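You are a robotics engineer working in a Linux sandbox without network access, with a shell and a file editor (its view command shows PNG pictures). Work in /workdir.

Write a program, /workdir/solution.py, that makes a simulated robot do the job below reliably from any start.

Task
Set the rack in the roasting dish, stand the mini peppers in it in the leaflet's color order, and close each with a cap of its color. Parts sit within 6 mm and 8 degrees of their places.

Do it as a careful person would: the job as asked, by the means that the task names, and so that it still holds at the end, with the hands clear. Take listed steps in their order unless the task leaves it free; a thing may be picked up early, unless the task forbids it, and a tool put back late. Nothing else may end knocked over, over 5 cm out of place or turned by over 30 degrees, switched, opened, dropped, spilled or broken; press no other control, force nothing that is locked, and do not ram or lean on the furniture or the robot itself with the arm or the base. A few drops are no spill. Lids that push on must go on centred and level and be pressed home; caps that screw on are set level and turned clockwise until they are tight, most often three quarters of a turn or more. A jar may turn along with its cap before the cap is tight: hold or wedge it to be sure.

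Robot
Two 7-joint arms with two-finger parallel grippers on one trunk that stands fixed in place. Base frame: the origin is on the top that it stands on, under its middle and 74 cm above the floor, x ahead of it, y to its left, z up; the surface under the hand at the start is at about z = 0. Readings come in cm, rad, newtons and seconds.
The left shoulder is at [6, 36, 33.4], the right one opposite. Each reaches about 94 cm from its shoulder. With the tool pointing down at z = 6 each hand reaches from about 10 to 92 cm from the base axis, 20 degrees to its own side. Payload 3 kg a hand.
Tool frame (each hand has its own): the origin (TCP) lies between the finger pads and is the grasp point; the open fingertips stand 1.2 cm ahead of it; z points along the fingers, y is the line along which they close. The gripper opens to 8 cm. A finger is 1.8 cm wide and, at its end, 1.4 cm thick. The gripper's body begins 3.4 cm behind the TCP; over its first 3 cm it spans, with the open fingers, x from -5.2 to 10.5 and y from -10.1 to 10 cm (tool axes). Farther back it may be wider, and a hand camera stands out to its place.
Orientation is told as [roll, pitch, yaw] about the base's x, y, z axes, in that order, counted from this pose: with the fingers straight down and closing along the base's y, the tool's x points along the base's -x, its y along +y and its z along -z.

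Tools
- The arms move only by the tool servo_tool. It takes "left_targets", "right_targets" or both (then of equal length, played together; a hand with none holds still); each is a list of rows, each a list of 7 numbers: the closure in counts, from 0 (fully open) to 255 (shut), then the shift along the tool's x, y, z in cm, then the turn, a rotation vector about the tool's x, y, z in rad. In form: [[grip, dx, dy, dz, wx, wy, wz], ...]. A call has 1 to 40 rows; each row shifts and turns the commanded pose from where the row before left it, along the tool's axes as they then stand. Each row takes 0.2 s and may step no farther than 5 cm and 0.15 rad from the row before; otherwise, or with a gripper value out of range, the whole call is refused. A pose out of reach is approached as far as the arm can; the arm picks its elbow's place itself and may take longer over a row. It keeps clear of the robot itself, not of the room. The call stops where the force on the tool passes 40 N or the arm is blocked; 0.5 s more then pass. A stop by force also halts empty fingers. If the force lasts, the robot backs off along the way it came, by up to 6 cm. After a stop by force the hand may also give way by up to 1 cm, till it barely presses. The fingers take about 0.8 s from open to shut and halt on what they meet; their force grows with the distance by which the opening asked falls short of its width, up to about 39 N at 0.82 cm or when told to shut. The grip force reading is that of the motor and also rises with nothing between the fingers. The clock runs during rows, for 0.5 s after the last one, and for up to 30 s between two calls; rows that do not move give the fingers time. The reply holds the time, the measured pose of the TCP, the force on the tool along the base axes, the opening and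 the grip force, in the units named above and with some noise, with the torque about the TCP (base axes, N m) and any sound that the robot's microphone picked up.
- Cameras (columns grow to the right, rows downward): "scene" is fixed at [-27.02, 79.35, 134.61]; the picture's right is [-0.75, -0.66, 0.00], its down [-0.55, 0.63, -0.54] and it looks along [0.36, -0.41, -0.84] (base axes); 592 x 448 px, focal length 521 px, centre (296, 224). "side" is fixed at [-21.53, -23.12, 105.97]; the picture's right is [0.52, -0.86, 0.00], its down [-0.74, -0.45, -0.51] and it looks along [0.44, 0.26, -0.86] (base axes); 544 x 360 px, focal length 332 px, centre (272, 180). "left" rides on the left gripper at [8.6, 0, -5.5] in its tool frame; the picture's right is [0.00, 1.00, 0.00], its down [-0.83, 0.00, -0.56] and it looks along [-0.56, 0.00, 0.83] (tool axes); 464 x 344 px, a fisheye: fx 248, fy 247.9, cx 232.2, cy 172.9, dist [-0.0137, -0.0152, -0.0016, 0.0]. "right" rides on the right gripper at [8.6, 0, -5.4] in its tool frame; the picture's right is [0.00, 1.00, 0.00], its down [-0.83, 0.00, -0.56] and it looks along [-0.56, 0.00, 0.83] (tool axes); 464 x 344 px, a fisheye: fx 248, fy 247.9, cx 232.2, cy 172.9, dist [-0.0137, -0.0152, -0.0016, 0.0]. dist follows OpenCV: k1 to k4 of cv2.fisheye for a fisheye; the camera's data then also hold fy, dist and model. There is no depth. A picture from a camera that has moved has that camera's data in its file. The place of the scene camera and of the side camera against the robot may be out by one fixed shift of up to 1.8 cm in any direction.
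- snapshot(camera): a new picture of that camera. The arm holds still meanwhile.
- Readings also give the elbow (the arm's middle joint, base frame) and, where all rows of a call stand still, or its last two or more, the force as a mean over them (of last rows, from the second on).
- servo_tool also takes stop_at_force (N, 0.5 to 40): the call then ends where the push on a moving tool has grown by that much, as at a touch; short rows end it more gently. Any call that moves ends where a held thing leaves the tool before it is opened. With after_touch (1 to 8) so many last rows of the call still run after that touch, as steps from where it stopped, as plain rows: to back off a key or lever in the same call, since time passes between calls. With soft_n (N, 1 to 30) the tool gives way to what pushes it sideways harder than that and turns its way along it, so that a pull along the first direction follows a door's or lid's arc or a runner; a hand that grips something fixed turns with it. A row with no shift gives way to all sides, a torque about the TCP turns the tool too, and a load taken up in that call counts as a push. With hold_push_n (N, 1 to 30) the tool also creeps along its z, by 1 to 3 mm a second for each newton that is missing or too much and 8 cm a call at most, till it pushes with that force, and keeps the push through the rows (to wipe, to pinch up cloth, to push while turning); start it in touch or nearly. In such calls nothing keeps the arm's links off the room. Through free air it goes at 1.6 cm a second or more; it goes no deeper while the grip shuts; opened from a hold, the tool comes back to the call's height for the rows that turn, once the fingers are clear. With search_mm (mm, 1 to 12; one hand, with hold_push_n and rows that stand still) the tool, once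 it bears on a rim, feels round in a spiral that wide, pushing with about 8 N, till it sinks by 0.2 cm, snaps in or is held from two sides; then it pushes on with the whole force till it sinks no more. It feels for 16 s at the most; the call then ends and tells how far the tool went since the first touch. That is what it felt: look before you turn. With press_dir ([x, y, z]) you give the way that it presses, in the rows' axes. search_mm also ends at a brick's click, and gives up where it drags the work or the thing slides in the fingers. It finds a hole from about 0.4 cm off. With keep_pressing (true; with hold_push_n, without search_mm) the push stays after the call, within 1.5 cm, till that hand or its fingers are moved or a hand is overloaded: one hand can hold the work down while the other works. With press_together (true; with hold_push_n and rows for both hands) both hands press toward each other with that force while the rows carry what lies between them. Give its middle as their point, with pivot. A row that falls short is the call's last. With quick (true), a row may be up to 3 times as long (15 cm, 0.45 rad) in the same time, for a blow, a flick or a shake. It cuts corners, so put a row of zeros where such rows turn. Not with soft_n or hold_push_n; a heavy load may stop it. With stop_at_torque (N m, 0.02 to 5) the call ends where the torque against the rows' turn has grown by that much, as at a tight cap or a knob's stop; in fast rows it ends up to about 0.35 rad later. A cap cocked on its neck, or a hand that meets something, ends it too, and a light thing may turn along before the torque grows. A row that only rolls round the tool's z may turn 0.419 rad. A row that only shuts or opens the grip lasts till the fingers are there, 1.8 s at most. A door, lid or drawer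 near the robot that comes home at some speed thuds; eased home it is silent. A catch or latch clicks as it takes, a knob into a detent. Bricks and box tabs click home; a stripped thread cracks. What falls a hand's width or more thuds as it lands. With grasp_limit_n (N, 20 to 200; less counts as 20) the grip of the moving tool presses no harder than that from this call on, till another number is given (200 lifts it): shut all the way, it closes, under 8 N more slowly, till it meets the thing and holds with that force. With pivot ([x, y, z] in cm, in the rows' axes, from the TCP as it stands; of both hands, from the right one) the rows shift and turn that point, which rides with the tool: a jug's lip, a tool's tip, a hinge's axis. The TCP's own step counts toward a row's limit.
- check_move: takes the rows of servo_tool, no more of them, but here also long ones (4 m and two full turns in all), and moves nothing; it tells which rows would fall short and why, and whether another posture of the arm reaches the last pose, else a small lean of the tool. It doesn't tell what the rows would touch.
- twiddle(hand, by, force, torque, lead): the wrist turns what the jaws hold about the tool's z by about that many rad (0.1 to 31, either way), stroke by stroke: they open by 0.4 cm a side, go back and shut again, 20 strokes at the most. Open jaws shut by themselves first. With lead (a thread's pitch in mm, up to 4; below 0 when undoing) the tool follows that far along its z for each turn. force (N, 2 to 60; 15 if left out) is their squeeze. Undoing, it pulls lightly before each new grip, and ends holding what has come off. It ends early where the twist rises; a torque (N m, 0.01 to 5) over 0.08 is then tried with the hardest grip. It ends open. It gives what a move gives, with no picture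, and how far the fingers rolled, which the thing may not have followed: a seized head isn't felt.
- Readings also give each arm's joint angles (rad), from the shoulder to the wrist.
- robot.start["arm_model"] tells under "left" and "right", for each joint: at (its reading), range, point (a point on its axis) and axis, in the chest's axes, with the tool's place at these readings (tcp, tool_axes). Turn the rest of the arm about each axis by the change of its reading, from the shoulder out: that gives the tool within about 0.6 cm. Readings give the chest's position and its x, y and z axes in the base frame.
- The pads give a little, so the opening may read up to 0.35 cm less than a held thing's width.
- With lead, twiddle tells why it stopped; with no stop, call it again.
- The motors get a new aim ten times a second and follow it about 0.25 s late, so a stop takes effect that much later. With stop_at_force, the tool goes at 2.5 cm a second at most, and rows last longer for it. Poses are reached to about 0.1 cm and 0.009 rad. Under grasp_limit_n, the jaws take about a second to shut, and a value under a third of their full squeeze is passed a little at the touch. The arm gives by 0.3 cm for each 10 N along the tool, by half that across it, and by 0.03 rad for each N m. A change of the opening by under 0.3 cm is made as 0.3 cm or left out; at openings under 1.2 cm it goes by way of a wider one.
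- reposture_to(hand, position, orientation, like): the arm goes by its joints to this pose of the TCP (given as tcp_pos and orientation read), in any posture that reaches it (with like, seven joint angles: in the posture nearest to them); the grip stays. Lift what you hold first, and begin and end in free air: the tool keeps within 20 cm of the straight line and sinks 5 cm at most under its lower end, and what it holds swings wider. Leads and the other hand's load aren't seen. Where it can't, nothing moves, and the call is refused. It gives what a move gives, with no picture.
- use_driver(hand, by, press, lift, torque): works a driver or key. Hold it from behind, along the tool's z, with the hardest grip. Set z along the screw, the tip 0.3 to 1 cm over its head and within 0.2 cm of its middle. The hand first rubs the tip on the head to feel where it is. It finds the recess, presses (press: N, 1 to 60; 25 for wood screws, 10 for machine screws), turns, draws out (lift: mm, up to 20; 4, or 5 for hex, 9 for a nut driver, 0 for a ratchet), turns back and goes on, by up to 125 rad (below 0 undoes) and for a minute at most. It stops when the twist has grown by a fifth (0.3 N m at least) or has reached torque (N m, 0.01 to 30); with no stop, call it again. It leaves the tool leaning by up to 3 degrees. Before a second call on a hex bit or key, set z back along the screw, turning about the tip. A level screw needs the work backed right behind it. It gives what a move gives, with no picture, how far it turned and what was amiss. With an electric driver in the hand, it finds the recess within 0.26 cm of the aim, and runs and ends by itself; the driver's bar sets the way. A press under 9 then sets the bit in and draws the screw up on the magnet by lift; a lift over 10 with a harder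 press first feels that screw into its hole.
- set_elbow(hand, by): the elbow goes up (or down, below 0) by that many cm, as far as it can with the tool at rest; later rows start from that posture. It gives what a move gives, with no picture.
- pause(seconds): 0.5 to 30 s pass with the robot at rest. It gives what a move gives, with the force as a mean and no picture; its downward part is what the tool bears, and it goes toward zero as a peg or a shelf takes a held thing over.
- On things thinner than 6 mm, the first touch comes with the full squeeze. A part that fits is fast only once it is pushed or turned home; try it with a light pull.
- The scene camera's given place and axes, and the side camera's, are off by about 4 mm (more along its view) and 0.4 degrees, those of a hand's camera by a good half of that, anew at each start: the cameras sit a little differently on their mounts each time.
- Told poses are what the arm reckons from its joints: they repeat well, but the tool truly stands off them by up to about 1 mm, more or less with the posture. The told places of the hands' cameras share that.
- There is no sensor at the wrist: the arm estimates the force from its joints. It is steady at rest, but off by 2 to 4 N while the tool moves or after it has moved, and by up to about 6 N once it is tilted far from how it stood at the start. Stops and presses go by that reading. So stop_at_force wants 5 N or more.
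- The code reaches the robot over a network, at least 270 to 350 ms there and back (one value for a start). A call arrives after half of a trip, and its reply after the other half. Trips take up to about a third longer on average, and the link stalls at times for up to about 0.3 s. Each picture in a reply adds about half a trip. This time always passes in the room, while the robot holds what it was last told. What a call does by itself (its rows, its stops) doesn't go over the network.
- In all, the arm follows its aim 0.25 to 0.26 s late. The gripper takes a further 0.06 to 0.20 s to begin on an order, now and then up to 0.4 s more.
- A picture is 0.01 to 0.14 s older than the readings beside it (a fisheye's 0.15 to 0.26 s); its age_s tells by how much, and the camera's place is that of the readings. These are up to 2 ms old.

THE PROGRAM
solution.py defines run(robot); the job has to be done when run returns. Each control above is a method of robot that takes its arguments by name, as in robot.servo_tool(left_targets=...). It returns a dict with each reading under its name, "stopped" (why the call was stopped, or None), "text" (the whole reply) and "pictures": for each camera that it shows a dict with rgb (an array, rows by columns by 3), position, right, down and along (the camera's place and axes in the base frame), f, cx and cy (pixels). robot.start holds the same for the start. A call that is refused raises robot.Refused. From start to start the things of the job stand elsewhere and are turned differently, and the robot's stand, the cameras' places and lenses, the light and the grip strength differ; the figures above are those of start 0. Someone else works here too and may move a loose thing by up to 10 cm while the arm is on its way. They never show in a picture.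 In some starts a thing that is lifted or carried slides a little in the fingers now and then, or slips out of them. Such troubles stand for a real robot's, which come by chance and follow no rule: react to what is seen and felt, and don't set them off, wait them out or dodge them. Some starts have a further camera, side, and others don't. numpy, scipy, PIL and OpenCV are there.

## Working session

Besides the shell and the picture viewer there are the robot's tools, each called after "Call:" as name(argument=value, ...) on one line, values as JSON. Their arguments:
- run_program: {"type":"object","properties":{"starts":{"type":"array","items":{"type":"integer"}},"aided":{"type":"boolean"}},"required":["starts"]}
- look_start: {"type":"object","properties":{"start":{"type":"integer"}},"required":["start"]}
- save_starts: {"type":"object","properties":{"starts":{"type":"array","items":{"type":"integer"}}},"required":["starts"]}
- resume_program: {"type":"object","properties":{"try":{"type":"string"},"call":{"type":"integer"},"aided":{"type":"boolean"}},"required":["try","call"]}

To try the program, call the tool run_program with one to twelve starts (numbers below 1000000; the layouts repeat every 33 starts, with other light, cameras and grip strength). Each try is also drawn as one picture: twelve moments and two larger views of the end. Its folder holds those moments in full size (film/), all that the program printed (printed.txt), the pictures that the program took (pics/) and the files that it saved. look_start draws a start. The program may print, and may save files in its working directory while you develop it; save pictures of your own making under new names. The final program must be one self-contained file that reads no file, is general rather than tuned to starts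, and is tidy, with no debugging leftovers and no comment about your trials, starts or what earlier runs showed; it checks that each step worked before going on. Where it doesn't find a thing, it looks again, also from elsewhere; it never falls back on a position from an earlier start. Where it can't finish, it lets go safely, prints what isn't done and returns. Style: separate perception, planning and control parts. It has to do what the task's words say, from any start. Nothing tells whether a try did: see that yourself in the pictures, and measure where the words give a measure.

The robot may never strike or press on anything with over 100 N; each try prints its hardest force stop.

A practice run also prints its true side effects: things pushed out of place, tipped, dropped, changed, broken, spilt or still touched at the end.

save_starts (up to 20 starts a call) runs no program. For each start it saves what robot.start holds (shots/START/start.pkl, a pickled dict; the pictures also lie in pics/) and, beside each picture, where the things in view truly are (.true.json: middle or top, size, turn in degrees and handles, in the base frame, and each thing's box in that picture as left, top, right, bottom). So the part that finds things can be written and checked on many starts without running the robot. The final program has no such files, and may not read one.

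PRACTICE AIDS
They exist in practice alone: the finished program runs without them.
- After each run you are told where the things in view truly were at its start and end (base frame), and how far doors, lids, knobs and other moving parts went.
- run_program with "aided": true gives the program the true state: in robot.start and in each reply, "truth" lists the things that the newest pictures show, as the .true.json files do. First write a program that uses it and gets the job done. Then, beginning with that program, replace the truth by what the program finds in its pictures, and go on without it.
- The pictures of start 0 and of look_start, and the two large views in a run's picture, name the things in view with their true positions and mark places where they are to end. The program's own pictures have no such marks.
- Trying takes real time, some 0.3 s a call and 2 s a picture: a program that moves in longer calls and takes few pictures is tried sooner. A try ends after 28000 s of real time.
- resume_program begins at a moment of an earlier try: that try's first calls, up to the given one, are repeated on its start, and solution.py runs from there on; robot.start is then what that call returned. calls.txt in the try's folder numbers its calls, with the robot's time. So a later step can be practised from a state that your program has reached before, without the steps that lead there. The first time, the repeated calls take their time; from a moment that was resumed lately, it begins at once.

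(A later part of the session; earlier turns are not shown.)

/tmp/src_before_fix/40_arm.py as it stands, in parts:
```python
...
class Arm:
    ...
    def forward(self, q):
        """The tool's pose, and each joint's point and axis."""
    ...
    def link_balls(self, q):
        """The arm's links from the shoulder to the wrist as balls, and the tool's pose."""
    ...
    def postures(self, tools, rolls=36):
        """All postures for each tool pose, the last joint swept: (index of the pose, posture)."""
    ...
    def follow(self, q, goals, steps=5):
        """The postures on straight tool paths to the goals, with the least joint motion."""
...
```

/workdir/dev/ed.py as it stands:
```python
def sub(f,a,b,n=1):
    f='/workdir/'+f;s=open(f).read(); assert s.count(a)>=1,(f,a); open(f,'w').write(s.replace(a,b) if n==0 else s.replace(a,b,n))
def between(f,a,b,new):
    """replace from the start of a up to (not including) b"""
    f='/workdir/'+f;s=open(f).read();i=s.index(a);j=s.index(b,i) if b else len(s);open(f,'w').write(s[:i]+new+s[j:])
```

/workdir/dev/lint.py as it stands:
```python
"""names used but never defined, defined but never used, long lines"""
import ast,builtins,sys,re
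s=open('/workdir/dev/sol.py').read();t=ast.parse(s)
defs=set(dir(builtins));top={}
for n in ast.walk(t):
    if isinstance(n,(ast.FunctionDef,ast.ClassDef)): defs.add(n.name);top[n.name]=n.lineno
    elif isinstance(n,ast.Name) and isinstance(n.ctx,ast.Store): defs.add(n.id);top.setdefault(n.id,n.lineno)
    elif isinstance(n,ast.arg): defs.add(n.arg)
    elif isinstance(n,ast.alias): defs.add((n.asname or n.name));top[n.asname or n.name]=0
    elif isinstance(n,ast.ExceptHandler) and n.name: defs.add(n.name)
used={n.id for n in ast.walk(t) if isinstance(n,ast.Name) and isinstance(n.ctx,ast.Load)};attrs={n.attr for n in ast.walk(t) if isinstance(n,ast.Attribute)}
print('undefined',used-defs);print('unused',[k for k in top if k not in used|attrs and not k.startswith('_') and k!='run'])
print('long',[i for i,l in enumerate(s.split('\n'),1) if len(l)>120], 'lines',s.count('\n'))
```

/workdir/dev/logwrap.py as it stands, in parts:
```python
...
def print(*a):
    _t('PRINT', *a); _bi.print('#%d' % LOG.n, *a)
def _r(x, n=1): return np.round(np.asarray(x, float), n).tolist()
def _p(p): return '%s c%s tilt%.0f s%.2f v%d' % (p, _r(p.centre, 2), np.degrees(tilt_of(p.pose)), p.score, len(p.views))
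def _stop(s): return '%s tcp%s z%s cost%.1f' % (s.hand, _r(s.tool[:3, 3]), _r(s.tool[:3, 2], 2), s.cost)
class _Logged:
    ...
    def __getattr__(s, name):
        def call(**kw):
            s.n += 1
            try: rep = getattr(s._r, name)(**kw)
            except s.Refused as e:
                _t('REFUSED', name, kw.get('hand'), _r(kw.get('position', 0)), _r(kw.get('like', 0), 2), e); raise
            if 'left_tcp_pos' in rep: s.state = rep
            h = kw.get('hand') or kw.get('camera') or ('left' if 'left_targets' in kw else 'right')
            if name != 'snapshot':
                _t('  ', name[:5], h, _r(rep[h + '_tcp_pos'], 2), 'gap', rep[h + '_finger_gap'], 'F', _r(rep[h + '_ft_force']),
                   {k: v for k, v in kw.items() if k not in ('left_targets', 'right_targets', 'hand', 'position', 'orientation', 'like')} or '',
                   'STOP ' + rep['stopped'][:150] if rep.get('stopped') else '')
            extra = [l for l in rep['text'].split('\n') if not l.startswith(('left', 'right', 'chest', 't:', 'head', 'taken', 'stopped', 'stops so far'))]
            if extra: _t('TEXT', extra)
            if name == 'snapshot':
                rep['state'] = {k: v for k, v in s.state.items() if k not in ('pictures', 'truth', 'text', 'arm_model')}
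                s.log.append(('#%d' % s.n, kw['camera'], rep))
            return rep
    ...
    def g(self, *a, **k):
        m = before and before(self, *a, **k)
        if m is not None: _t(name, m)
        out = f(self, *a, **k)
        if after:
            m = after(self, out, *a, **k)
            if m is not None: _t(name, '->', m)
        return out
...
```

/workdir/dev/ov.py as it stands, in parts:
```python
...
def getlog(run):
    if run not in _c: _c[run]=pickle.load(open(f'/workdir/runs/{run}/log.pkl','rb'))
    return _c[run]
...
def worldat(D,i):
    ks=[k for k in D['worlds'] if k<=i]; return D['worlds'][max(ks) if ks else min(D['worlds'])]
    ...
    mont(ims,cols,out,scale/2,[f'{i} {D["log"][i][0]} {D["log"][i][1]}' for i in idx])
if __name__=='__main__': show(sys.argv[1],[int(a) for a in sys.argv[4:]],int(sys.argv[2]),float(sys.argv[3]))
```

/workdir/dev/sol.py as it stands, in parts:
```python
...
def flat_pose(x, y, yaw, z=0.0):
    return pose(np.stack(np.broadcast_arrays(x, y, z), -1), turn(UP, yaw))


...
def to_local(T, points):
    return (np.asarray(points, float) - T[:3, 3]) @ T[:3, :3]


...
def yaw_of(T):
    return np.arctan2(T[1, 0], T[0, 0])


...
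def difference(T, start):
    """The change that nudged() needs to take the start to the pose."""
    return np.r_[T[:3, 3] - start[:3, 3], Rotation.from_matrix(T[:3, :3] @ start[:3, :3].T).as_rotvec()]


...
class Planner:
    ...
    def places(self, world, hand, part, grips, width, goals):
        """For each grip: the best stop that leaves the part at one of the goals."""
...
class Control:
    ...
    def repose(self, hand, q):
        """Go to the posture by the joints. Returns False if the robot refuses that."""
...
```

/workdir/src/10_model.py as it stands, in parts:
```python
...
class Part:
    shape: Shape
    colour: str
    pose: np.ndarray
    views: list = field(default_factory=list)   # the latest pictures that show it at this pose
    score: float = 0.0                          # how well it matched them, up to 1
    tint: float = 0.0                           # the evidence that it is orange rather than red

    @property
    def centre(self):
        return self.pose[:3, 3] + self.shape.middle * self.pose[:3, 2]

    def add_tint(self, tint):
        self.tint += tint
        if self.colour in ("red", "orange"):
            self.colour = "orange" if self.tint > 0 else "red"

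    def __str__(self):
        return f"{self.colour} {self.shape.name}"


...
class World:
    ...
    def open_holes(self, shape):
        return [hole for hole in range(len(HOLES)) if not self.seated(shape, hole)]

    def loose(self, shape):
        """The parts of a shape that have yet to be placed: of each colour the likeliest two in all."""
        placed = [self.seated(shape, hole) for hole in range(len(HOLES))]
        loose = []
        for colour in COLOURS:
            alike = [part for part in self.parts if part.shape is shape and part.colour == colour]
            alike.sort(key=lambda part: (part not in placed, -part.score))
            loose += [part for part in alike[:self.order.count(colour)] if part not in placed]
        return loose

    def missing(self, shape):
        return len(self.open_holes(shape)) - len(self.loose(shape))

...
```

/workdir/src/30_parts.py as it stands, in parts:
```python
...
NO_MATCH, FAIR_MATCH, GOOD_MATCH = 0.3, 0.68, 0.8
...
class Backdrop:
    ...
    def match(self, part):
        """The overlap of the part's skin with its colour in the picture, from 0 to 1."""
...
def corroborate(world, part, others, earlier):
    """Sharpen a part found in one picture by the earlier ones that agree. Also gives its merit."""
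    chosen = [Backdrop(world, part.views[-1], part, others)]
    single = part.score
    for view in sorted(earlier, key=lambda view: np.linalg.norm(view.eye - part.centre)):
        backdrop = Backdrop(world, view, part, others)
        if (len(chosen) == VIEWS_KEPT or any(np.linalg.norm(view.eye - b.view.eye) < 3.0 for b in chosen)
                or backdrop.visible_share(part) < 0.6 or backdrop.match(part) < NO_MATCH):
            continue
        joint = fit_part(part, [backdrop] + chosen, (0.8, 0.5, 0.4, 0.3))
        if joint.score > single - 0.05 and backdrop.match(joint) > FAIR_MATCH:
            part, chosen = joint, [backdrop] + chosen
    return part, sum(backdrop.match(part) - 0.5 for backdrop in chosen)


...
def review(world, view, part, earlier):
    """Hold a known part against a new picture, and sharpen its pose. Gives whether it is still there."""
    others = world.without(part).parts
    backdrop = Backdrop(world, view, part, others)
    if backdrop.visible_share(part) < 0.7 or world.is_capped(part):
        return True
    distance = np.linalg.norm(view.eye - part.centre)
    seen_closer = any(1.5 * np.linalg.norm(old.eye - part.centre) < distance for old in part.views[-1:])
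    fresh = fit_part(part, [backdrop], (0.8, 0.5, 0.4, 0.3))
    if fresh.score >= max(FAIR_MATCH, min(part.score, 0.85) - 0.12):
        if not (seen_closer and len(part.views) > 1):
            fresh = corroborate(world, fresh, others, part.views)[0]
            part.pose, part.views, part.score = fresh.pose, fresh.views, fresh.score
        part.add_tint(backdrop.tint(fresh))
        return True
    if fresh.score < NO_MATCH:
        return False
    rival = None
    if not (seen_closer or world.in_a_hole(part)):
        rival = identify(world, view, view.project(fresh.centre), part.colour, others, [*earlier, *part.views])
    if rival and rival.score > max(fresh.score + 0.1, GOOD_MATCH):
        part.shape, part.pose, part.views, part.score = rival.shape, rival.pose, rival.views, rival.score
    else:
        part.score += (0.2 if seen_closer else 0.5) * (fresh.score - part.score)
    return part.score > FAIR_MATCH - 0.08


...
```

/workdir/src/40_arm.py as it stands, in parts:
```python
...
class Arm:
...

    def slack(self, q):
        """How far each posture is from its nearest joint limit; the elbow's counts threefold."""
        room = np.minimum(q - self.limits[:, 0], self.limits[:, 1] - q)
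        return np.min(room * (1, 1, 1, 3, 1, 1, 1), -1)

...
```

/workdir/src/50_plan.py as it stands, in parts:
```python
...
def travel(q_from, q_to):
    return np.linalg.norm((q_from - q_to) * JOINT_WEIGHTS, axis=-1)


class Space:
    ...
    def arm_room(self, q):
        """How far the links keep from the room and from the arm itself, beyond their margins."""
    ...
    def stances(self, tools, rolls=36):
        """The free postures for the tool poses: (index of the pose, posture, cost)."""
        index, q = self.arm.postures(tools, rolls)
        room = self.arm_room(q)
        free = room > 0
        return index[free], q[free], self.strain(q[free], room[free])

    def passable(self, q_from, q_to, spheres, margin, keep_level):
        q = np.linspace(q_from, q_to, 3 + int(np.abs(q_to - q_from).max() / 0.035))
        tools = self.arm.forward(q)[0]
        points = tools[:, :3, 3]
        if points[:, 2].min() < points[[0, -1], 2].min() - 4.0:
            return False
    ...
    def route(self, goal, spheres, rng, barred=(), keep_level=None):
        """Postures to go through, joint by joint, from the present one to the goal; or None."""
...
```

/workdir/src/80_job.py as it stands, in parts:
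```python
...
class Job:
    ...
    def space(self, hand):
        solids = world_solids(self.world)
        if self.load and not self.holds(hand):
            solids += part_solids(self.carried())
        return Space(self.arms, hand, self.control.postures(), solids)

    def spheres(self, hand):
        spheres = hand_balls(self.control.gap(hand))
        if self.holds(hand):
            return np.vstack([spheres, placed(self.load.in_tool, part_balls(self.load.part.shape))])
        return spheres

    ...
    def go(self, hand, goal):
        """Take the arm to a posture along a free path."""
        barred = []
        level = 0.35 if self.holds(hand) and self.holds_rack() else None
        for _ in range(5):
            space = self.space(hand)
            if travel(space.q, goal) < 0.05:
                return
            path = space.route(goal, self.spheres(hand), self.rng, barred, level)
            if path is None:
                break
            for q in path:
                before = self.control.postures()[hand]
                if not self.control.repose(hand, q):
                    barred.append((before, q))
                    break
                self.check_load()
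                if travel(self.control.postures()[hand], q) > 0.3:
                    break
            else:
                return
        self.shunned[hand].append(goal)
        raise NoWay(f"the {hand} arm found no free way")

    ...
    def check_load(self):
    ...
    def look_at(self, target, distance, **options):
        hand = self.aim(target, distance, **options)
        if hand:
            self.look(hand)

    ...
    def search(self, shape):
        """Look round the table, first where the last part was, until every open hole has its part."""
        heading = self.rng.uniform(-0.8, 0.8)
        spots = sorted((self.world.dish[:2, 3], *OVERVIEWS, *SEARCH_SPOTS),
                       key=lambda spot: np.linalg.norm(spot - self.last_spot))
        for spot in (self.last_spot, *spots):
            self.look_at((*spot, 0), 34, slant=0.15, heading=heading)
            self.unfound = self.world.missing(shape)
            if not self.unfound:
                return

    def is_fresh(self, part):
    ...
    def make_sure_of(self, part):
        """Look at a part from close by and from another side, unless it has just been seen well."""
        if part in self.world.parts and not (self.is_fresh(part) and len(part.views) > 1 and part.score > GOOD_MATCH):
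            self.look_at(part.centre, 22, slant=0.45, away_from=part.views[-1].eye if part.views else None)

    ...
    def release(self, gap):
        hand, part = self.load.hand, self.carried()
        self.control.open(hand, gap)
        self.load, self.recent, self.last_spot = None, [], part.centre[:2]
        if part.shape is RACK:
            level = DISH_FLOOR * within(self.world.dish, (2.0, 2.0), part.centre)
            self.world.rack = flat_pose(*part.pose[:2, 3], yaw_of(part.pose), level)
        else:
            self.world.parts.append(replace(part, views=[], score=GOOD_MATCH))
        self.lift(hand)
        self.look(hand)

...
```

View /workdir/runs/013_start0/film.png

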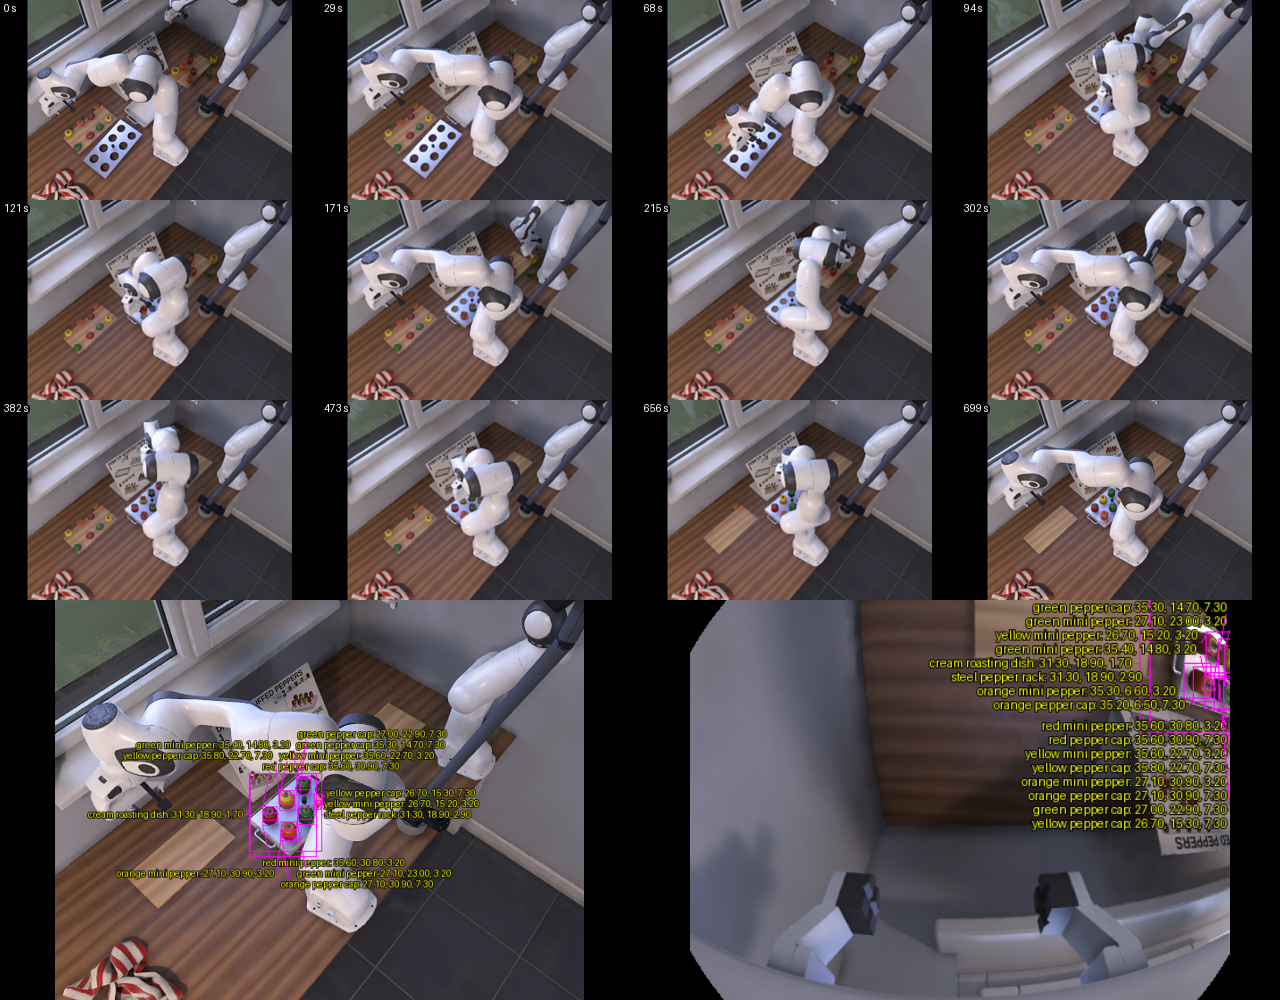

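```bash
cd /workdir; grep -v '    [sr]e[rp]' runs/013_start1/trace.txt | cut -c1-200 | sed -n 1,200p | grep -v plan_place | head -130
```

```text
#23 t44 c8 take_in -> pic9 8P 0C dish[32.23, 17.02, -93.66] rack[27.58, 56.61, -0.0, -85.96]
#23 t44 c8 take_in -> pic9 8P 4C dish[32.23, 17.02, -93.66] rack[27.58, 56.61, -0.0, -85.96]
#23 t44 c10 take_in -> pic9 9P 8C dish[32.23, 17.02, -93.66] rack[27.58, 56.61, -0.0, -85.96]
#23 t44 c11 take_in -> pic9 9P 8C dish[32.23, 17.02, -93.66] rack[27.58, 56.61, -0.0, -85.96]
#23 t44 c11 take_in -> pic9 9P 8C dish[32.23, 17.02, -93.66] rack[27.58, 56.61, -0.0, -85.96]
#23 t44 c11 take_in -> pic9 9P 8C dish[32.23, 17.02, -93.66] rack[27.58, 56.61, -0.0, -85.96]
#23 t44 c11 take_in -> pic9 9P 8C dish[32.23, 17.02, -93.66] rack[27.58, 56.61, -0.0, -85.96]
#23 t44 c11 take_in -> pic9 9P 8C dish[32.23, 17.02, -93.66] rack[27.58, 56.61, -0.0, -85.96]
#23 t44 c11 take_in -> pic9 9P 8C dish[32.23, 17.02, -93.66] rack[27.58, 56.61, -0.0, -85.96]
#25 t51 c12 take_in -> pic10 9P 8C dish[32.23, 17.02, -93.66] rack[27.58, 56.61, -0.0, -85.96]
#27 t54 c12 take_in -> pic11 9P 8C dish[32.23, 17.02, -93.66] rack[27.58, 56.61, -0.0, -85.96]
#30 t59 c12 take_in -> pic12 9P 8C dish[32.23, 17.02, -93.66] rack[27.65, 56.86, -0.0, -85.87]
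#32 t63 c13 take_in -> pic13 9P 8C dish[32.23, 17.02, -93.66] rack[27.62, 56.86, -0.0, -85.73]
#32 t63 c13 survey -> ['orange', 'green', 'yellow', 'red', 'red', 'yellow', 'green', 'orange']
   yellow pepper c[34.22, -8.49, 3.82] tilt2 s1.00 v3
   yellow pepper c[25.02, -40.8, 3.02] tilt4 s0.96 v3
   orange pepper c[25.15, -9.15, 3.78] tilt1 s0.98 v3
   green pepper c[15.85, -16.14, 2.82] tilt3 s0.97 v3
   red pepper c[26.66, -30.13, 3.89] tilt2 s0.99 v3
   green pepper c[35.52, -35.76, 3.84] tilt1 s0.99 v3
   orange pepper c[33.45, -18.38, 3.64] tilt3 s0.97 v3
   red pepper c[15.8, -24.74, 2.99] tilt3 s0.99 v3
   yellow cap c[43.88, 42.93, 2.24] tilt2 s0.99 v3
   green cap c[43.27, 51.78, 2.13] tilt1 s1.00 v3
   orange cap c[55.22, 47.41, 2.2] tilt5 s1.00 v3
   red cap c[51.86, 54.6, 2.12] tilt2 s0.86 v3
   red cap c[41.95, 63.32, 2.17] tilt2 s0.99 v3
   green cap c[43.98, 70.0, 2.14] tilt2 s1.00 v3
   orange cap c[54.27, 61.26, 2.19] tilt3 s0.99 v3
   yellow cap c[53.35, 75.78, 1.65] tilt21 s0.96 v3
   yellow pepper c[11.33, 95.15, 2.49] tilt84 s0.92 v1
#32 t63 c13 next_move -> steel rack hole None cost 1.2
#35 t68 c14 take_in -> pic14 9P 8C dish[32.23, 17.02, -93.66] rack[27.59, 56.91, -0.0, -85.8]
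#37 t71 c15 take_in -> pic15 9P 8C dish[32.23, 17.02, -93.66] rack[27.58, 56.93, -0.0, -85.82]
#37 t71 c15 take steel rack c[27.58, 56.93, 2.4] tilt0 s0.00 v0 | left tcp[27.7, 56.9, 4.4] z[-0.17, 0.03, -0.98] cost0.4 | left tcp[32.3, 17.0, 4.8] z[-0.16, 0.06, -0.98] cost0.7
#42 t82 c16 take_in -> pic16 9P 8C dish[32.23, 17.02, -93.66] LOAD steel rack c[27.68, 56.93, 11.41] tilt0 s0.83 v0 intool[-0.82, -0.06, 4.37]
#44 t85 c16 take_in -> pic17 9P 8C dish[32.23, 17.02, -93.66] LOAD steel rack c[32.24, 17.04, 11.86] tilt0 s0.85 v0 intool[-0.81, -0.01, 4.33]
#46 t88 c16 take_in -> pic18 9P 8C dish[32.23, 17.02, -93.66] LOAD steel rack c[32.27, 17.09, 11.86] tilt0 s0.85 v0 intool[-0.81, -0.01, 4.33]
#48 t95 c16 release steel rack c[32.28, 16.99, 2.81] tilt0 s0.85 v0
#51 t98 c16 take_in -> pic19 9P 8C dish[32.37, 17.0, -93.33] rack[32.24, 16.91, 0.4, -93.52]
#51 t98 c18 next_move -> orange pepper hole 7 cost 1.9
#55 t107 c18 take_in -> pic20 9P 8C dish[32.37, 17.0, -93.33] rack[32.24, 16.91, 0.4, -93.52]
#55 t107 c19 take orange pepper c[25.14, -9.21, 3.83] tilt1 s0.98 v3 | left tcp[25.3, -9.1, 5.6] z[-0.39, -0.31, -0.87] cost1.0 | left tcp[28.9, 29.1, 5.0] z[-0.47, 0.16, -0.87] cost0.9
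#61 t120 c20 take_in -> pic21 8P 8C dish[32.37, 17.02, -93.33] rack[32.26, 16.97, 0.4, -93.55] LOAD orange pepper c[28.84, 29.11, 12.07] tilt2 s0.96 v1 intool[-2.3, -0.01, 4.27]
#63 t123 c20 take_in -> pic22 8P 8C dish[32.35, 17.04, -93.42] rack[32.26, 17.0, 0.4, -93.48] LOAD orange pepper c[28.82, 29.28, 12.07] tilt1 s0.97 v1 intool[-2.41, 0.0, 4.43]
#65 t129 c20 release orange pepper c[28.71, 29.21, 3.29] tilt1 s0.97 v1
#68 t132 c20 take_in -> pic23 9P 8C dish[32.35, 17.07, -93.29] rack[32.25, 17.0, 0.4, -93.53]
#68 t132 c21 next_move -> green pepper hole 6 cost 2.5
#72 t141 c22 take_in -> pic24 9P 8C dish[32.35, 17.07, -93.29] rack[32.25, 17.0, 0.4, -93.53]
#72 t141 c23 take green pepper c[35.5, -35.62, 4.0] tilt1 s0.95 v3 | right tcp[35.6, -35.6, 5.8] z[-0.33, 0.04, -0.94] cost0.5 | right tcp[28.3, 21.2, 5.1] z[-0.29, 0.19, -0.94] cost1.7
#76 t149 c23 take_in -> pic25 9P 8C dish[32.35, 17.07, -93.29] rack[32.25, 17.0, 0.4, -93.53]
#76 t149 c23 PRINT Trying again: a finger touched something on its way to the green pepper.
#76 t149 c24 next_move -> green pepper hole 6 cost 2.5
#78 t153 c24 take_in -> pic26 9P 8C dish[32.35, 17.07, -93.29] rack[32.25, 17.0, 0.4, -93.53]
#78 t153 c25 take green pepper c[32.96, -32.56, 3.77] tilt3 s0.97 v2 | right tcp[33.0, -32.5, 5.5] z[-0.27, -0.13, -0.96] cost0.8 | right tcp[28.3, 21.2, 5.1] z[-0.29, 0.19, -0.94] cost1.8
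#84 t167 c25 take_in -> pic27 8P 8C dish[32.16, 17.08, -93.64] rack[32.08, 16.98, 0.4, -93.81] LOAD green pepper c[28.21, 21.24, 12.35] tilt2 s0.94 v1 intool[-1.32, -0.01, 4.42]
#86 t174 c25 release green pepper c[28.04, 21.13, 3.28] tilt0 s0.94 v1
#89 t177 c25 take_in -> pic28 9P 8C dish[32.19, 17.09, -93.71] rack[32.08, 16.97, 0.4, -93.87]
#89 t177 c26 next_move -> yellow pepper hole 5 cost 3.5
#93 t186 c26 take_in -> pic29 9P 8C dish[32.19, 17.09, -93.71] rack[32.08, 16.97, 0.4, -93.87]
#93 t186 c27 take yellow pepper c[24.85, -40.84, 2.85] tilt4 s0.97 v2 | right tcp[25.1, -40.9, 4.6] z[-0.52, -0.03, -0.85] cost1.5 | right tcp[27.7, 13.4, 5.0] z[-0.38, -0.33, -0.87] cost1.8
#100 t201 c27 take_in -> pic30 8P 8C dish[32.17, 16.95, -93.62] rack[32.07, 16.86, 0.4, -93.88] LOAD yellow pepper c[27.48, 13.33, 11.97] tilt1 s0.96 v1 intool[-2.33, 0.0, 4.44]
#102 t207 c27 release yellow pepper c[27.37, 13.21, 3.27] tilt0 s0.96 v1
#105 t211 c27 take_in -> pic31 9P 8C dish[32.13, 16.94, -93.64] rack[32.05, 16.86, 0.4, -94.01]
#105 t211 c29 next_move -> red pepper hole 3 cost 3.2
#111 t226 c29 take_in -> pic32 9P 8C dish[32.13, 16.94, -93.64] rack[32.05, 16.86, 0.4, -94.01]
#111 t226 c30 take red pepper c[26.68, -30.07, 3.76] tilt2 s0.98 v3 | left tcp[26.6, -30.1, 5.6] z[0.17, -0.03, -0.98] cost1.4 | left tcp[37.2, 28.5, 5.1] z[-0.08, 0.16, -0.98] cost1.0
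#117 t240 c30 take_in -> pic33 8P 8C dish[32.36, 17.01, -93.42] rack[32.24, 16.93, 0.4, -93.63] LOAD red pepper c[37.19, 28.51, 12.36] tilt1 s0.94 v1 intool[-0.73, 0.01, 4.59]
#119 t246 c30 release red pepper c[37.36, 28.62, 3.35] tilt0 s0.94 v1
#122 t250 c31 take_in -> pic34 9P 8C dish[32.38, 17.02, -93.42] rack[32.27, 16.98, 0.4, -93.58]
#122 t250 c33 next_move -> yellow pepper hole 2 cost 1.1
#125 t256 c33 take_in -> pic35 9P 8C dish[32.38, 17.02, -93.42] rack[32.27, 16.98, 0.4, -93.58]
#125 t256 c34 take yellow pepper c[34.27, -8.46, 3.96] tilt3 s0.97 v3 | left tcp[34.3, -8.5, 5.8] z[-0.04, 0.03, -1.0] cost0.5 | left tcp[36.8, 20.7, 5.1] z[0.0, 0.0, -1.0] cost0.5
#131 t270 c34 take_in -> pic36 8P 8C dish[32.38, 17.0, -93.28] rack[32.26, 16.92, 0.4, -93.52] LOAD yellow pepper c[36.91, 20.81, 12.25] tilt1 s0.95 v1 intool[-0.31, 0.01, 4.63]
#133 t277 c35 release yellow pepper c[36.78, 20.64, 3.34] tilt0 s0.95 v1
#136 t280 c35 take_in -> pic37 9P 8C dish[32.36, 17.0, -93.28] rack[32.24, 16.94, 0.4, -93.53]
#136 t280 c35 next_move -> red pepper hole 4 cost 3.5
#139 t286 c35 take_in -> pic38 9P 8C dish[32.36, 17.0, -93.28] rack[32.24, 16.94, 0.4, -93.53]
#139 t286 c36 take red pepper c[15.83, -24.73, 3.02] tilt2 s0.98 v3 | left tcp[15.9, -24.6, 4.8] z[-0.18, -0.26, -0.95] cost1.4 | left tcp[27.3, 5.2, 5.1] z[-0.29, 0.19, -0.94] cost0.8
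#145 t300 c36 take_in -> pic39 8P 8C dish[32.36, 17.0, -93.28] rack[32.16, 16.87, 0.4, -93.52] LOAD red pepper c[27.16, 5.24, 12.22] tilt2 s0.99 v1 intool[1.51, 0.01, 4.55]
#147 t307 c36 release red pepper c[27.05, 5.11, 3.33] tilt0 s0.99 v1
#150 t310 c36 take_in -> pic40 9P 8C dish[32.36, 17.0, -93.28] rack[32.16, 16.87, 0.4, -93.52]
#150 t310 c37 next_move -> green pepper hole 1 cost 1.5
#153 t316 c38 take_in -> pic41 9P 8C dish[32.36, 17.0, -93.28] rack[32.16, 16.87, 0.4, -93.52]
#153 t316 c38 take green pepper c[15.94, -16.33, 2.99] tilt1 s0.96 v3 | left tcp[16.0, -16.4, 4.8] z[-0.17, 0.02, -0.99] cost0.8 | left tcp[36.3, 12.6, 5.1] z[-0.14, 0.1, -0.98] cost0.5
#159 t329 c39 take_in -> pic42 8P 8C dish[32.36, 17.0, -93.28] rack[32.22, 16.86, 0.4, -93.45] LOAD green pepper c[36.21, 12.49, 12.23] tilt1 s0.98 v1 intool[0.91, 0.04, 4.74]
#161 t336 c39 release green pepper c[36.22, 12.6, 3.37] tilt0 s0.98 v1
#164 t340 c39 take_in -> pic43 9P 8C dish[32.36, 17.0, -93.28] rack[32.22, 16.86, 0.4, -93.45]
#164 t340 c41 next_move -> orange pepper hole 0 cost 1.5
#167 t346 c41 take_in -> pic44 9P 8C dish[32.36, 17.0, -93.28] rack[32.22, 16.86, 0.4, -93.45]
#167 t346 c42 take orange pepper c[33.66, -18.42, 3.87] tilt1 s0.98 v3 | left tcp[33.7, -18.4, 5.7] z[0.01, 0.01, -1.0] cost0.7 | left tcp[35.8, 4.6, 5.1] z[0.0, 0.0, -1.0] cost0.4
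#173 t359 c42 take_in -> pic45 8P 8C dish[32.36, 17.0, -93.28] rack[32.22, 16.86, 0.4, -93.45] LOAD orange pepper c[35.7, 4.58, 12.31] tilt2 s0.93 v1 intool[0.05, 0.04, 4.73]
#175 t366 c42 release orange pepper c[35.85, 4.62, 3.33] tilt0 s0.93 v1
#178 t369 c42 take_in -> pic46 9P 8C dish[32.36, 17.0, -93.28] rack[32.22, 16.86, 0.4, -93.45]
#178 t369 c43 next_move -> orange cap hole 7 cost 2.7
#182 t376 c43 take_in -> pic47 9P 8C dish[32.36, 17.0, -93.28] rack[32.22, 16.86, 0.4, -93.45]
#182 t376 c44 take orange cap c[54.35, 61.25, 2.09] tilt2 s0.97 v3 | left tcp[54.3, 61.2, 2.8] z[-0.33, -0.36, -0.87] cost1.1 | left tcp[28.8, 29.2, 7.2] z[-0.49, -0.1, -0.87] cost1.7
#188 t391 c44 take_in -> pic48 9P 7C dish[32.36, 17.0, -93.28] rack[32.22, 16.86, 0.4, -93.45] LOAD orange cap c[28.68, 29.22, 15.34] tilt4 s0.98 v1 intool[1.09, -0.0, 1.76]
#190 t398 c44 release orange cap c[28.81, 29.18, 6.76] tilt0 s0.98 v1
#193 t401 c44 take_in -> pic49 9P 8C dish[32.36, 17.0, -93.28] rack[32.22, 16.86, 0.4, -93.45]
#193 t401 c45 next_move -> green cap hole 6 cost 2.5
#196 t407 c45 take_in -> pic50 9P 8C dish[32.36, 17.0, -93.28] rack[32.22, 16.86, 0.4, -93.45]
#198 t410 c46 take_in -> pic51 9P 8C dish[32.36, 17.0, -93.28] rack[32.22, 16.86, 0.4, -93.45]
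#198 t410 c47 take green cap c[43.27, 51.79, 2.1] tilt0 s0.99 v3 | left tcp[43.3, 51.8, 2.8] z[-0.21, -0.46, -0.86] cost0.7 | left tcp[28.1, 21.0, 7.2] z[-0.47, 0.16, -0.87] cost1.2
#204 t423 c47 take_in -> pic52 9P 7C dish[32.36, 17.0, -93.28] rack[32.22, 16.86, 0.4, -93.45] LOAD green cap c[28.09, 21.01, 15.36] tilt1 s0.95 v1 intool[0.97, 0.01, 1.68]
#206 t429 c47 release green cap c[28.1, 21.06, 6.84] tilt0 s0.95 v1
#209 t432 c47 take_in -> pic53 9P 8C dish[32.36, 17.0, -93.28] rack[32.22, 16.86, 0.4, -93.45]
#209 t432 c48 next_move -> yellow cap hole 5 cost 1.7
#214 t442 c48 PRINT Trying again: the left arm found no free way.
#214 t442 c49 next_move -> yellow cap hole 5 cost 3.0
#219 t456 c49 PRINT Trying again: the left arm found no free way.
#219 t456 c50 next_move -> yellow cap hole 5 cost 3.1
#222 t461 c50 take_in -> pic54 9P 8C dish[32.36, 17.0, -93.28] rack[32.22, 16.86, 0.4, -93.45]
#224 t465 c51 take_in -> pic55 9P 8C dish[32.36, 17.0, -93.28] rack[32.22, 16.86, 0.4, -93.45]
#226 t469 c52 take_in -> pic56 9P 8C dish[32.36, 17.0, -93.28] rack[32.22, 16.86, 0.4, -93.45]
#228 t472 c53 take_in -> pic57 9P 8C dish[32.36, 17.0, -93.28] rack[32.22, 16.86, 0.4, -93.45]
#228 t472 c54 take yellow cap c[43.93, 42.97, 2.33] tilt1 s0.99 v3 | left tcp[43.9, 43.0, 2.9] z[-0.17, -0.09, -0.98] cost0.3 | left tcp[27.8, 13.0, 7.1] z[-0.16, 0.05, -0.98] cost0.7
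#234 t485 c54 take_in -> pic58 9P 7C dish[32.36, 17.0, -93.28] rack[32.22, 16.86, 0.4, -93.45] LOAD yellow cap c[27.77, 12.91, 15.27] tilt2 s0.95 v1 intool[0.48, 0.04, 2.02]
#236 t492 c54 release yellow cap c[27.88, 12.96, 6.85] tilt0 s0.95 v1
#239 t495 c55 take_in -> pic59 9P 8C dish[32.32, 16.99, -93.43] rack[32.22, 16.86, 0.4, -93.45]
#239 t495 c55 next_move -> red cap hole 3 cost 1.7
#242 t501 c55 take_in -> pic60 9P 8C dish[32.32, 16.99, -93.43] rack[32.22, 16.86, 0.4, -93.45]
#242 t501 c56 take red cap c[41.96, 63.29, 2.04] tilt2 s0.95 v3 | left tcp[42.0, 63.2, 2.6] z[0.1, -0.1, -0.99] cost0.5 | left tcp[37.2, 28.7, 7.1] z[-0.13, -0.12, -0.98] cost0.7
#248 t514 c56 take_in -> pic61 9P 7C dish[32.32, 16.99, -93.43] rack[32.22, 16.86, 0.4, -93.45] LOAD red cap c[37.21, 28.67, 15.55] tilt3 s0.96 v1 intool[0.36, 0.04, 1.67]
#250 t522 c56 release red cap c[37.25, 28.76, 6.81] tilt0 s0.96 v1
#253 t525 c57 take_in -> pic62 9P 8C dish[32.28, 17.03, -93.57] rack[32.22, 16.86, 0.4, -93.45]
#253 t525 c57 next_move -> yellow cap hole 2 cost 2.2
#256 t531 c57 take_in -> pic63 9P 8C dish[32.28, 17.03, -93.57] rack[32.22, 16.86, 0.4, -93.45]
#258 t533 c58 take_in -> pic64 9P 8C dish[32.28, 17.03, -93.57] rack[32.22, 16.86, 0.4, -93.45]
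#258 t533 c58 take yellow cap c[53.6, 75.76, 1.65] tilt21 s0.99 v3 | left tcp[53.6, 76.0, 2.2] z[0.09, -0.02, -1.0] cost0.5 | left tcp[36.7, 20.6, 7.1] z[-0.29, 0.19, -0.94] cost1.3
```

```bash
cd /workdir && export OMP_NUM_THREADS=1; awk -F'[# ]' '$2>=208 && $2<=228' runs/013_start1/trace.txt | cut -c1-260; grep -c REFUSED runs/013_start*/trace.txt; grep -h TEXT runs/013_start*/trace.txt | cut -c1-200 | head; python3 dev/ov.py 013_start1 3 1.0 2 53 79 80 25 12
```

```text
#208 t432 c47    servo left [28.07, 21.02, 16.68] gap 5.64 F [0.8, 0.6, 0.6]  
#209 t432 c47 take_in -> pic53 9P 8C dish[32.36, 17.0, -93.28] rack[32.22, 16.86, 0.4, -93.45]
#209 t432 c48 next_move -> yellow cap hole 5 cost 1.7
#210 t436 c48    repos left [43.88, 42.93, 11.63] gap 5.64 F [0.1, -0.2, -0.7]  
#211 t438 c48    repos left [43.89, 42.88, 11.64] gap 5.64 F [0.0, -0.1, -0.8]  
#212 t439 c48    repos left [43.89, 42.88, 11.64] gap 5.64 F [0.0, -0.2, -0.6]  
#213 t441 c48    repos left [43.89, 42.88, 11.64] gap 5.64 F [-0.1, -0.2, -0.7]  
#214 t442 c48    repos left [43.89, 42.88, 11.64] gap 5.64 F [0.1, -0.1, -0.7]  
#214 t442 c48 PRINT Trying again: the left arm found no free way.
#214 t442 c49 next_move -> yellow cap hole 5 cost 3.0
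#215 t446 c49    repos left [43.92, 43.0, 11.72] gap 5.64 F [-0.8, 2.1, 0.2]  
#216 t448 c49    repos left [43.91, 43.01, 11.72] gap 5.64 F [-0.9, 2.2, 0.3]  
#217 t451 c49    repos left [43.91, 43.01, 11.72] gap 5.64 F [-0.9, 2.1, 0.1]  
#218 t454 c49    repos left [43.92, 43.01, 11.72] gap 5.64 F [-0.7, 2.1, 0.2]  
#219 t456 c49    repos left [43.91, 43.01, 11.72] gap 5.64 F [-0.7, 2.2, 0.1]  
#219 t456 c49 PRINT Trying again: the left arm found no free way.
#219 t456 c50 next_move -> yellow cap hole 5 cost 3.1
#220 t459 c50    repos left [43.99, 43.03, 11.73] gap 5.64 F [0.5, 1.9, 0.2]  
#221 t461 c50    servo left [43.98, 43.03, 11.72] gap 7.03 F [0.4, 1.9, -0.1]  
#222 t461 c50 take_in -> pic54 9P 8C dish[32.36, 17.0, -93.28] rack[32.22, 16.86, 0.4, -93.45]
#223 t465 c51    repos left [43.87, 43.01, 11.67] gap 7.03 F [0.4, 3.0, 1.6]  
#224 t465 c51 take_in -> pic55 9P 8C dish[32.36, 17.0, -93.28] rack[32.22, 16.86, 0.4, -93.45]
#225 t469 c52    repos left [43.95, 43.06, 11.72] gap 7.03 F [1.1, 0.6, -0.5]  
#226 t469 c52 take_in -> pic56 9P 8C dish[32.36, 17.0, -93.28] rack[32.22, 16.86, 0.4, -93.45]
#227 t472 c53    repos left [43.86, 42.97, 11.89] gap 7.03 F [1.0, 1.8, 1.3]  
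#228 t472 c53 take_in -> pic57 9P 8C dish[32.36, 17.0, -93.28] rack[32.22, 16.86, 0.4, -93.45]
#228 t472 c54 take yellow cap c[43.93, 42.97, 2.33] tilt1 s0.99 v3 | left tcp[43.9, 43.0, 2.9] z[-0.17, -0.09, -0.98] cost0.3 | left tcp[27.8, 13.0, 7.1] z[-0.16, 0.05, -0.98] cost0.7
runs/013_start0/trace.txt:0
runs/013_start1/trace.txt:0
```

View /workdir/view/a.png

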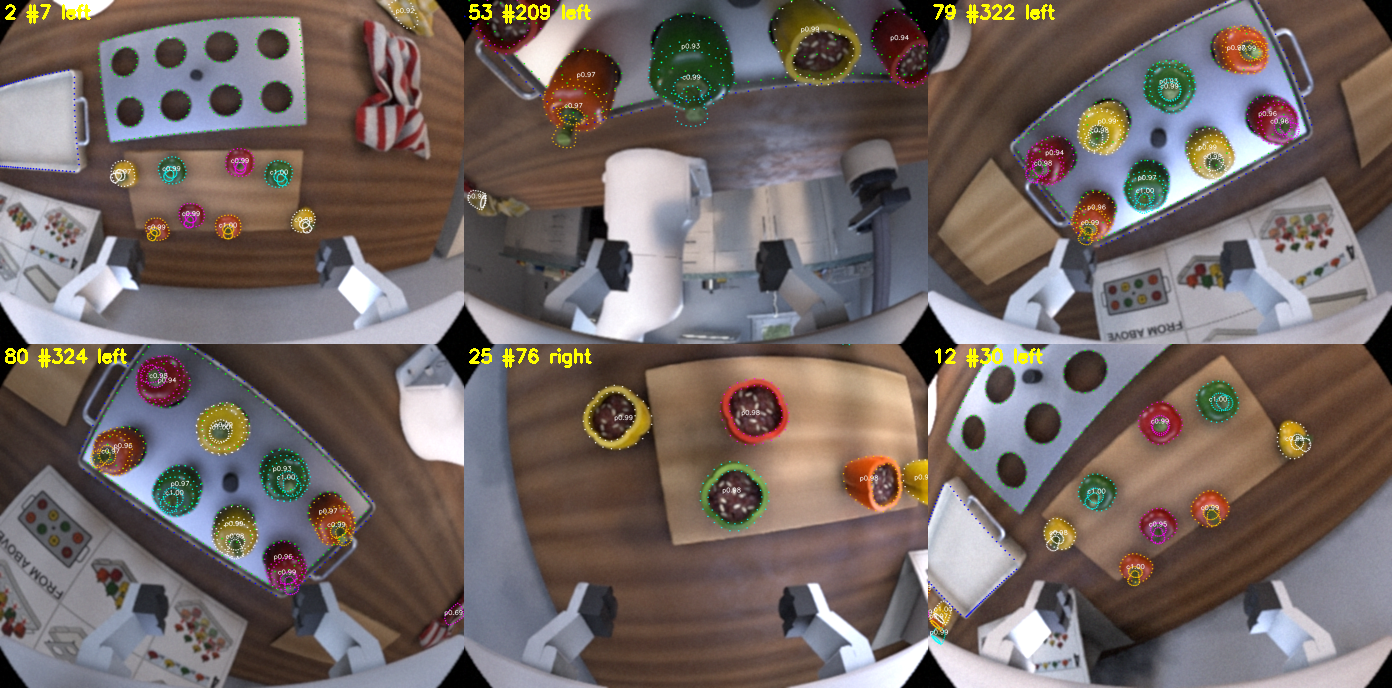

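```bash
cd /workdir && export OMP_NUM_THREADS=1; sed -n '208,228p' runs/013_start1/calls.txt | cut -c1-330; python3 - <<'E'
import sys;sys.path.insert(0,'dev')
from ov import *
D=getlog('013_start1')
for i in range(53,58): print(i,D['log'][i][2]['state']['left_joint angles'],D['log'][i][2]['state']['left_elbow'])
print(D['log'][80][2]['truth'][:3])
E
```

```text
208 432.5 s servo_tool
209 432.9 s snapshot
210 436.1 s reposture_to
211 437.6 s reposture_to
212 439.1 s reposture_to
213 440.6 s reposture_to
214 442.1 s reposture_to
215 445.7 s reposture_to
216 448.4 s reposture_to
217 451.1 s reposture_to
218 453.8 s reposture_to
219 456.5 s reposture_to
220 459.4 s reposture_to
221 460.7 s servo_tool
222 461.0 s snapshot
223 464.8 s reposture_to
224 465.1 s snapshot
225 469.1 s reposture_to
226 469.5 s snapshot
227 472.3 s reposture_to
228 472.7 s snapshot
53 [0.272, -0.222, 0.265, 2.759, 0.18, 1.147, -3.07] [6.2, 33.73, 66.0]
54 [-0.115, -0.002, -0.14, 2.765, -1.489, 0.276, -0.974] [13.9, 38.1, 64.99]
55 [-0.079, 0.009, -0.094, 2.724, -0.201, 0.489, -1.045] [14.4, 37.42, 64.9]
56 [-0.08, -0.019, -0.117, 2.836, -0.101, 0.22, -2.443] [13.51, 37.61, 65.2]
57 [-0.079, 0.028, -0.12, 2.665, 0.15, 0.616, -2.861] [15.0, 37.71, 64.79]
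[{'name': 'cream roasting dish', 'centre': [32.4, 17.1, 1.7], 'size': [40.4, 19.0, 3.4], 'yaw': -93.0, 'tilt': 0, 'foot_top_z': [0.0, 3.4]}, {'name': 'steel pepper rack', 'centre': [32.2, 17.0, 2.9], 'size': [33.3, 17.8, 5.0], 'yaw': -94.0, 'tilt': 0, 'foot_top_z': [0.4, 5.4]}, {'name': 'red mini pepper', 'centre': [27.0, 5.3, 3.2], 'size': [5.2, 5.1, 5.6], 'yaw': -30.0, 'tilt': 0, 'foot_top_z': [0.4, 6.0]}]
```

```bash
cd /workdir && export OMP_NUM_THREADS=1; cat > /tmp/p3.py <<'E'
import sys;sys.path.insert(0,'/workdir/dev')
from ed import *
sub('src/40_arm.py','''    def slack(self, q):''','''    def akin(self, q, other):
        """Whether two postures put the elbow, the wrist and the tool in about the same places."""
        links, tools = self.link_balls(np.array([q, other]))
        return (np.linalg.norm(links[0, 4:] - links[1, 4:], axis=1).max() < 6.0
                and np.linalg.norm(difference(*tools) * (1, 1, 1, 10, 10, 10)) < 1.5)

    def slack(self, q):''')
sub('src/50_plan.py','''        index, q = self.arm.postures(tools, rolls)
        room = self.arm_room(q)
''','''        index, q = self.arm.postures(tools, rolls)
        here = self.arm.forward(self.q)[0]
        near = np.flatnonzero((np.linalg.norm(tools[:, :3, 3] - here[:3, 3], axis=1) < 14.0)
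                              & (np.sum(tools[:, :3, :3] * here[:3, :3], (1, 2)) > 1 + 2 * np.cos(0.5)))
        if len(near):
            glided = self.arm.follow(np.tile(self.q, (len(near), 1)), tools[near])[:, -1]
            good = self.arm.slack(glided) > 0.1
            index, q = np.r_[index, near[good]], np.r_[q, glided[good]]
        room = self.arm_room(q)
''')
sub('src/50_plan.py','''        """The free postures for the tool poses: (index of the pose, posture, cost)."""''','''        """The free postures for the tool poses: (index of the pose, posture, cost).

        For a pose nearby they include the posture that a straight move from here ends in.
        """''')
between('src/80_job.py','''            space = self.space(hand)
            if travel(space.q, goal) < 0.05:''','''        self.shunned[hand].append(goal)''','''            space = self.space(hand)
            path = [] if travel(space.q, goal) < 0.05 else space.route(goal, self.spheres(hand), self.rng, barred, level)
            if path is None:
                break
            for q in path:
                before = self.control.postures()[hand]
                if not self.control.repose(hand, q):
                    barred.append((before, q))
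                    break
                self.check_load()
                if travel(self.control.postures()[hand], q) > 0.3:
                    break
            if space.arm.akin(self.control.postures()[hand], goal):
                return
''')
sub('src/10_model.py','''    tint: float = 0.0  ''','''    proven: bool = False                        # seen well from two places, or held
    tint: float = 0.0  ''')
sub('src/10_model.py','(part not in placed, -part.score)','(part not in placed, not part.proven, -part.score)')
sub('src/10_model.py','len(self.open_holes(shape)) - len(self.loose(shape))','len(self.open_holes(shape)) - sum(part.proven for part in self.loose(shape))')
sub('src/30_parts.py','''            part, chosen = joint, [backdrop] + chosen
''','''            part, chosen = joint, [backdrop] + chosen
            part.proven |= min(joint.score, backdrop.match(joint)) > GOOD_MATCH
''')
sub('src/30_parts.py','''            fresh = corroborate(world, fresh, others, part.views)[0]
            part.pose, part.views, part.score = fresh.pose, fresh.views, fresh.score
''','''            vars(part).update(vars(corroborate(world, fresh, others, part.views)[0]))
''')
sub('src/30_parts.py','''        part.shape, part.pose, part.views, part.score = rival.shape, rival.pose, rival.views, rival.score
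''','''        vars(part).update(vars(rival))
''')
sub('src/80_job.py','views=[], score=GOOD_MATCH)','views=[], score=GOOD_MATCH, proven=True)')
sub('src/80_job.py','''            self.look_at((*spot, 0), 34, slant=0.15, heading=heading)
''','''            self.look_at((*spot, 0), 34, slant=0.15, heading=heading)
            for part in list(self.world.parts):
                if not part.proven and np.linalg.norm(part.centre[:2] - spot) < 25.0 and self.world.missing(shape):
                    self.make_sure_of(part)
''')
sub('dev/logwrap.py',"p.score, len(p.views))\ndef _stop","p.score, len(p.views)) + ('' if p.proven else ' UNPROVEN')\ndef _stop")
sub('dev/logwrap.py',"                   'STOP ' + rep","                   'dq%s' % _r(np.array(rep[h + '_joint angles']) - kw['like'], 1) if 'like' in kw and np.abs(np.array(rep[h + '_joint angles']) - kw['like']).max() > 0.15 else '',\n                   'STOP ' + rep")
E
python3 /tmp/p3.py; cat > dev/judge.py <<'E'
"""errors at the end of aided runs, from the truth in the last pictures"""
import sys;sys.path.insert(0,'/workdir/dev')
from ov import *
np.set_printoptions(precision=2,suppress=True,linewidth=200)
def judge(run):
    D=getlog(run);T=None
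    for t,h,r in D['log'][::-1][:4]:
        if r.get('truth') and (T is None or len(r['truth'])>len(T)): T=r['truth']
    if not T: return print(run,'no truth')
    d=worldat(D,len(D['log']));g=lambda n:[t for t in T if n in t['name']]
    def P(t,ref):
        y=np.radians(t['yaw']);e=(S.yaw_of(ref)-y+np.pi/2)%np.pi-np.pi/2
        return S.flat_pose(*t['centre'][:2],y+np.clip(e,-0.0087,0.0087))
    dish,rack=P(g('dish')[0],d['dish']),P(g('rack')[0],d['rack'])
    def miss(F,ts): return np.array([np.linalg.norm(S.to_local(F,t['centre'])[:2]-S.HOLES,axis=1).min() for t in ts])
    pe,ca=g('mini'),g('cap');rel=np.array([min(np.linalg.norm(np.subtract(c['centre'],p['centre'])[:2]) for p in pe) for c in ca])
    f=lambda a:'%.2f/%.2f'%(np.median(a),a.max()) if len(a) else '-'
    print(run,'rack',S.to_local(dish,rack[:3,3])[:2],'%.1f'%np.degrees(S.yaw_of(np.linalg.inv(dish)@rack)),'| n',len(pe),len(ca),'pepper/rack',f(miss(rack,pe)),'/dish',f(miss(dish,pe)),'| cap/pepper',f(rel[rel<3]),'/rack',f(miss(rack,ca)),'/dish',f(miss(dish,ca)),
      'z',sorted({t['centre'][2] for t in pe+ca}),'tilt',max(t['tilt'] for t in pe+ca),'dish err',S.to_local(dish,d['dish'][:3,3])[:2])
if __name__=='__main__':
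    for r in sys.argv[1:]: judge(r.replace('runs/',''))
E
python3 dev/build.py logwrap && python3 dev/lint.py; python3 dev/judge.py runs/013_*
```

```text
undefined set()
unused []
long [721, 814, 1012, 1533, 1909] lines 2264
013_start0 rack [0. 0.] -0.1 | n 7 7 pepper/rack 0.14/0.32 /dish 0.14/0.32 | cap/pepper 0.14/0.20 /rack 0.23/0.39 /dish 0.22/0.40 z [3.2, 7.3] tilt 0 dish err [ 0.07 -0.17]
013_start1 rack [ 0.11 -0.19] -0.2 | n 7 7 pepper/rack 0.16/0.27 /dish 0.34/0.42 | cap/pepper 0.10/0.22 /rack 0.29/0.38 /dish 0.36/0.64 z [3.2, 7.3] tilt 0 dish err [ 0.13 -0.07]
```

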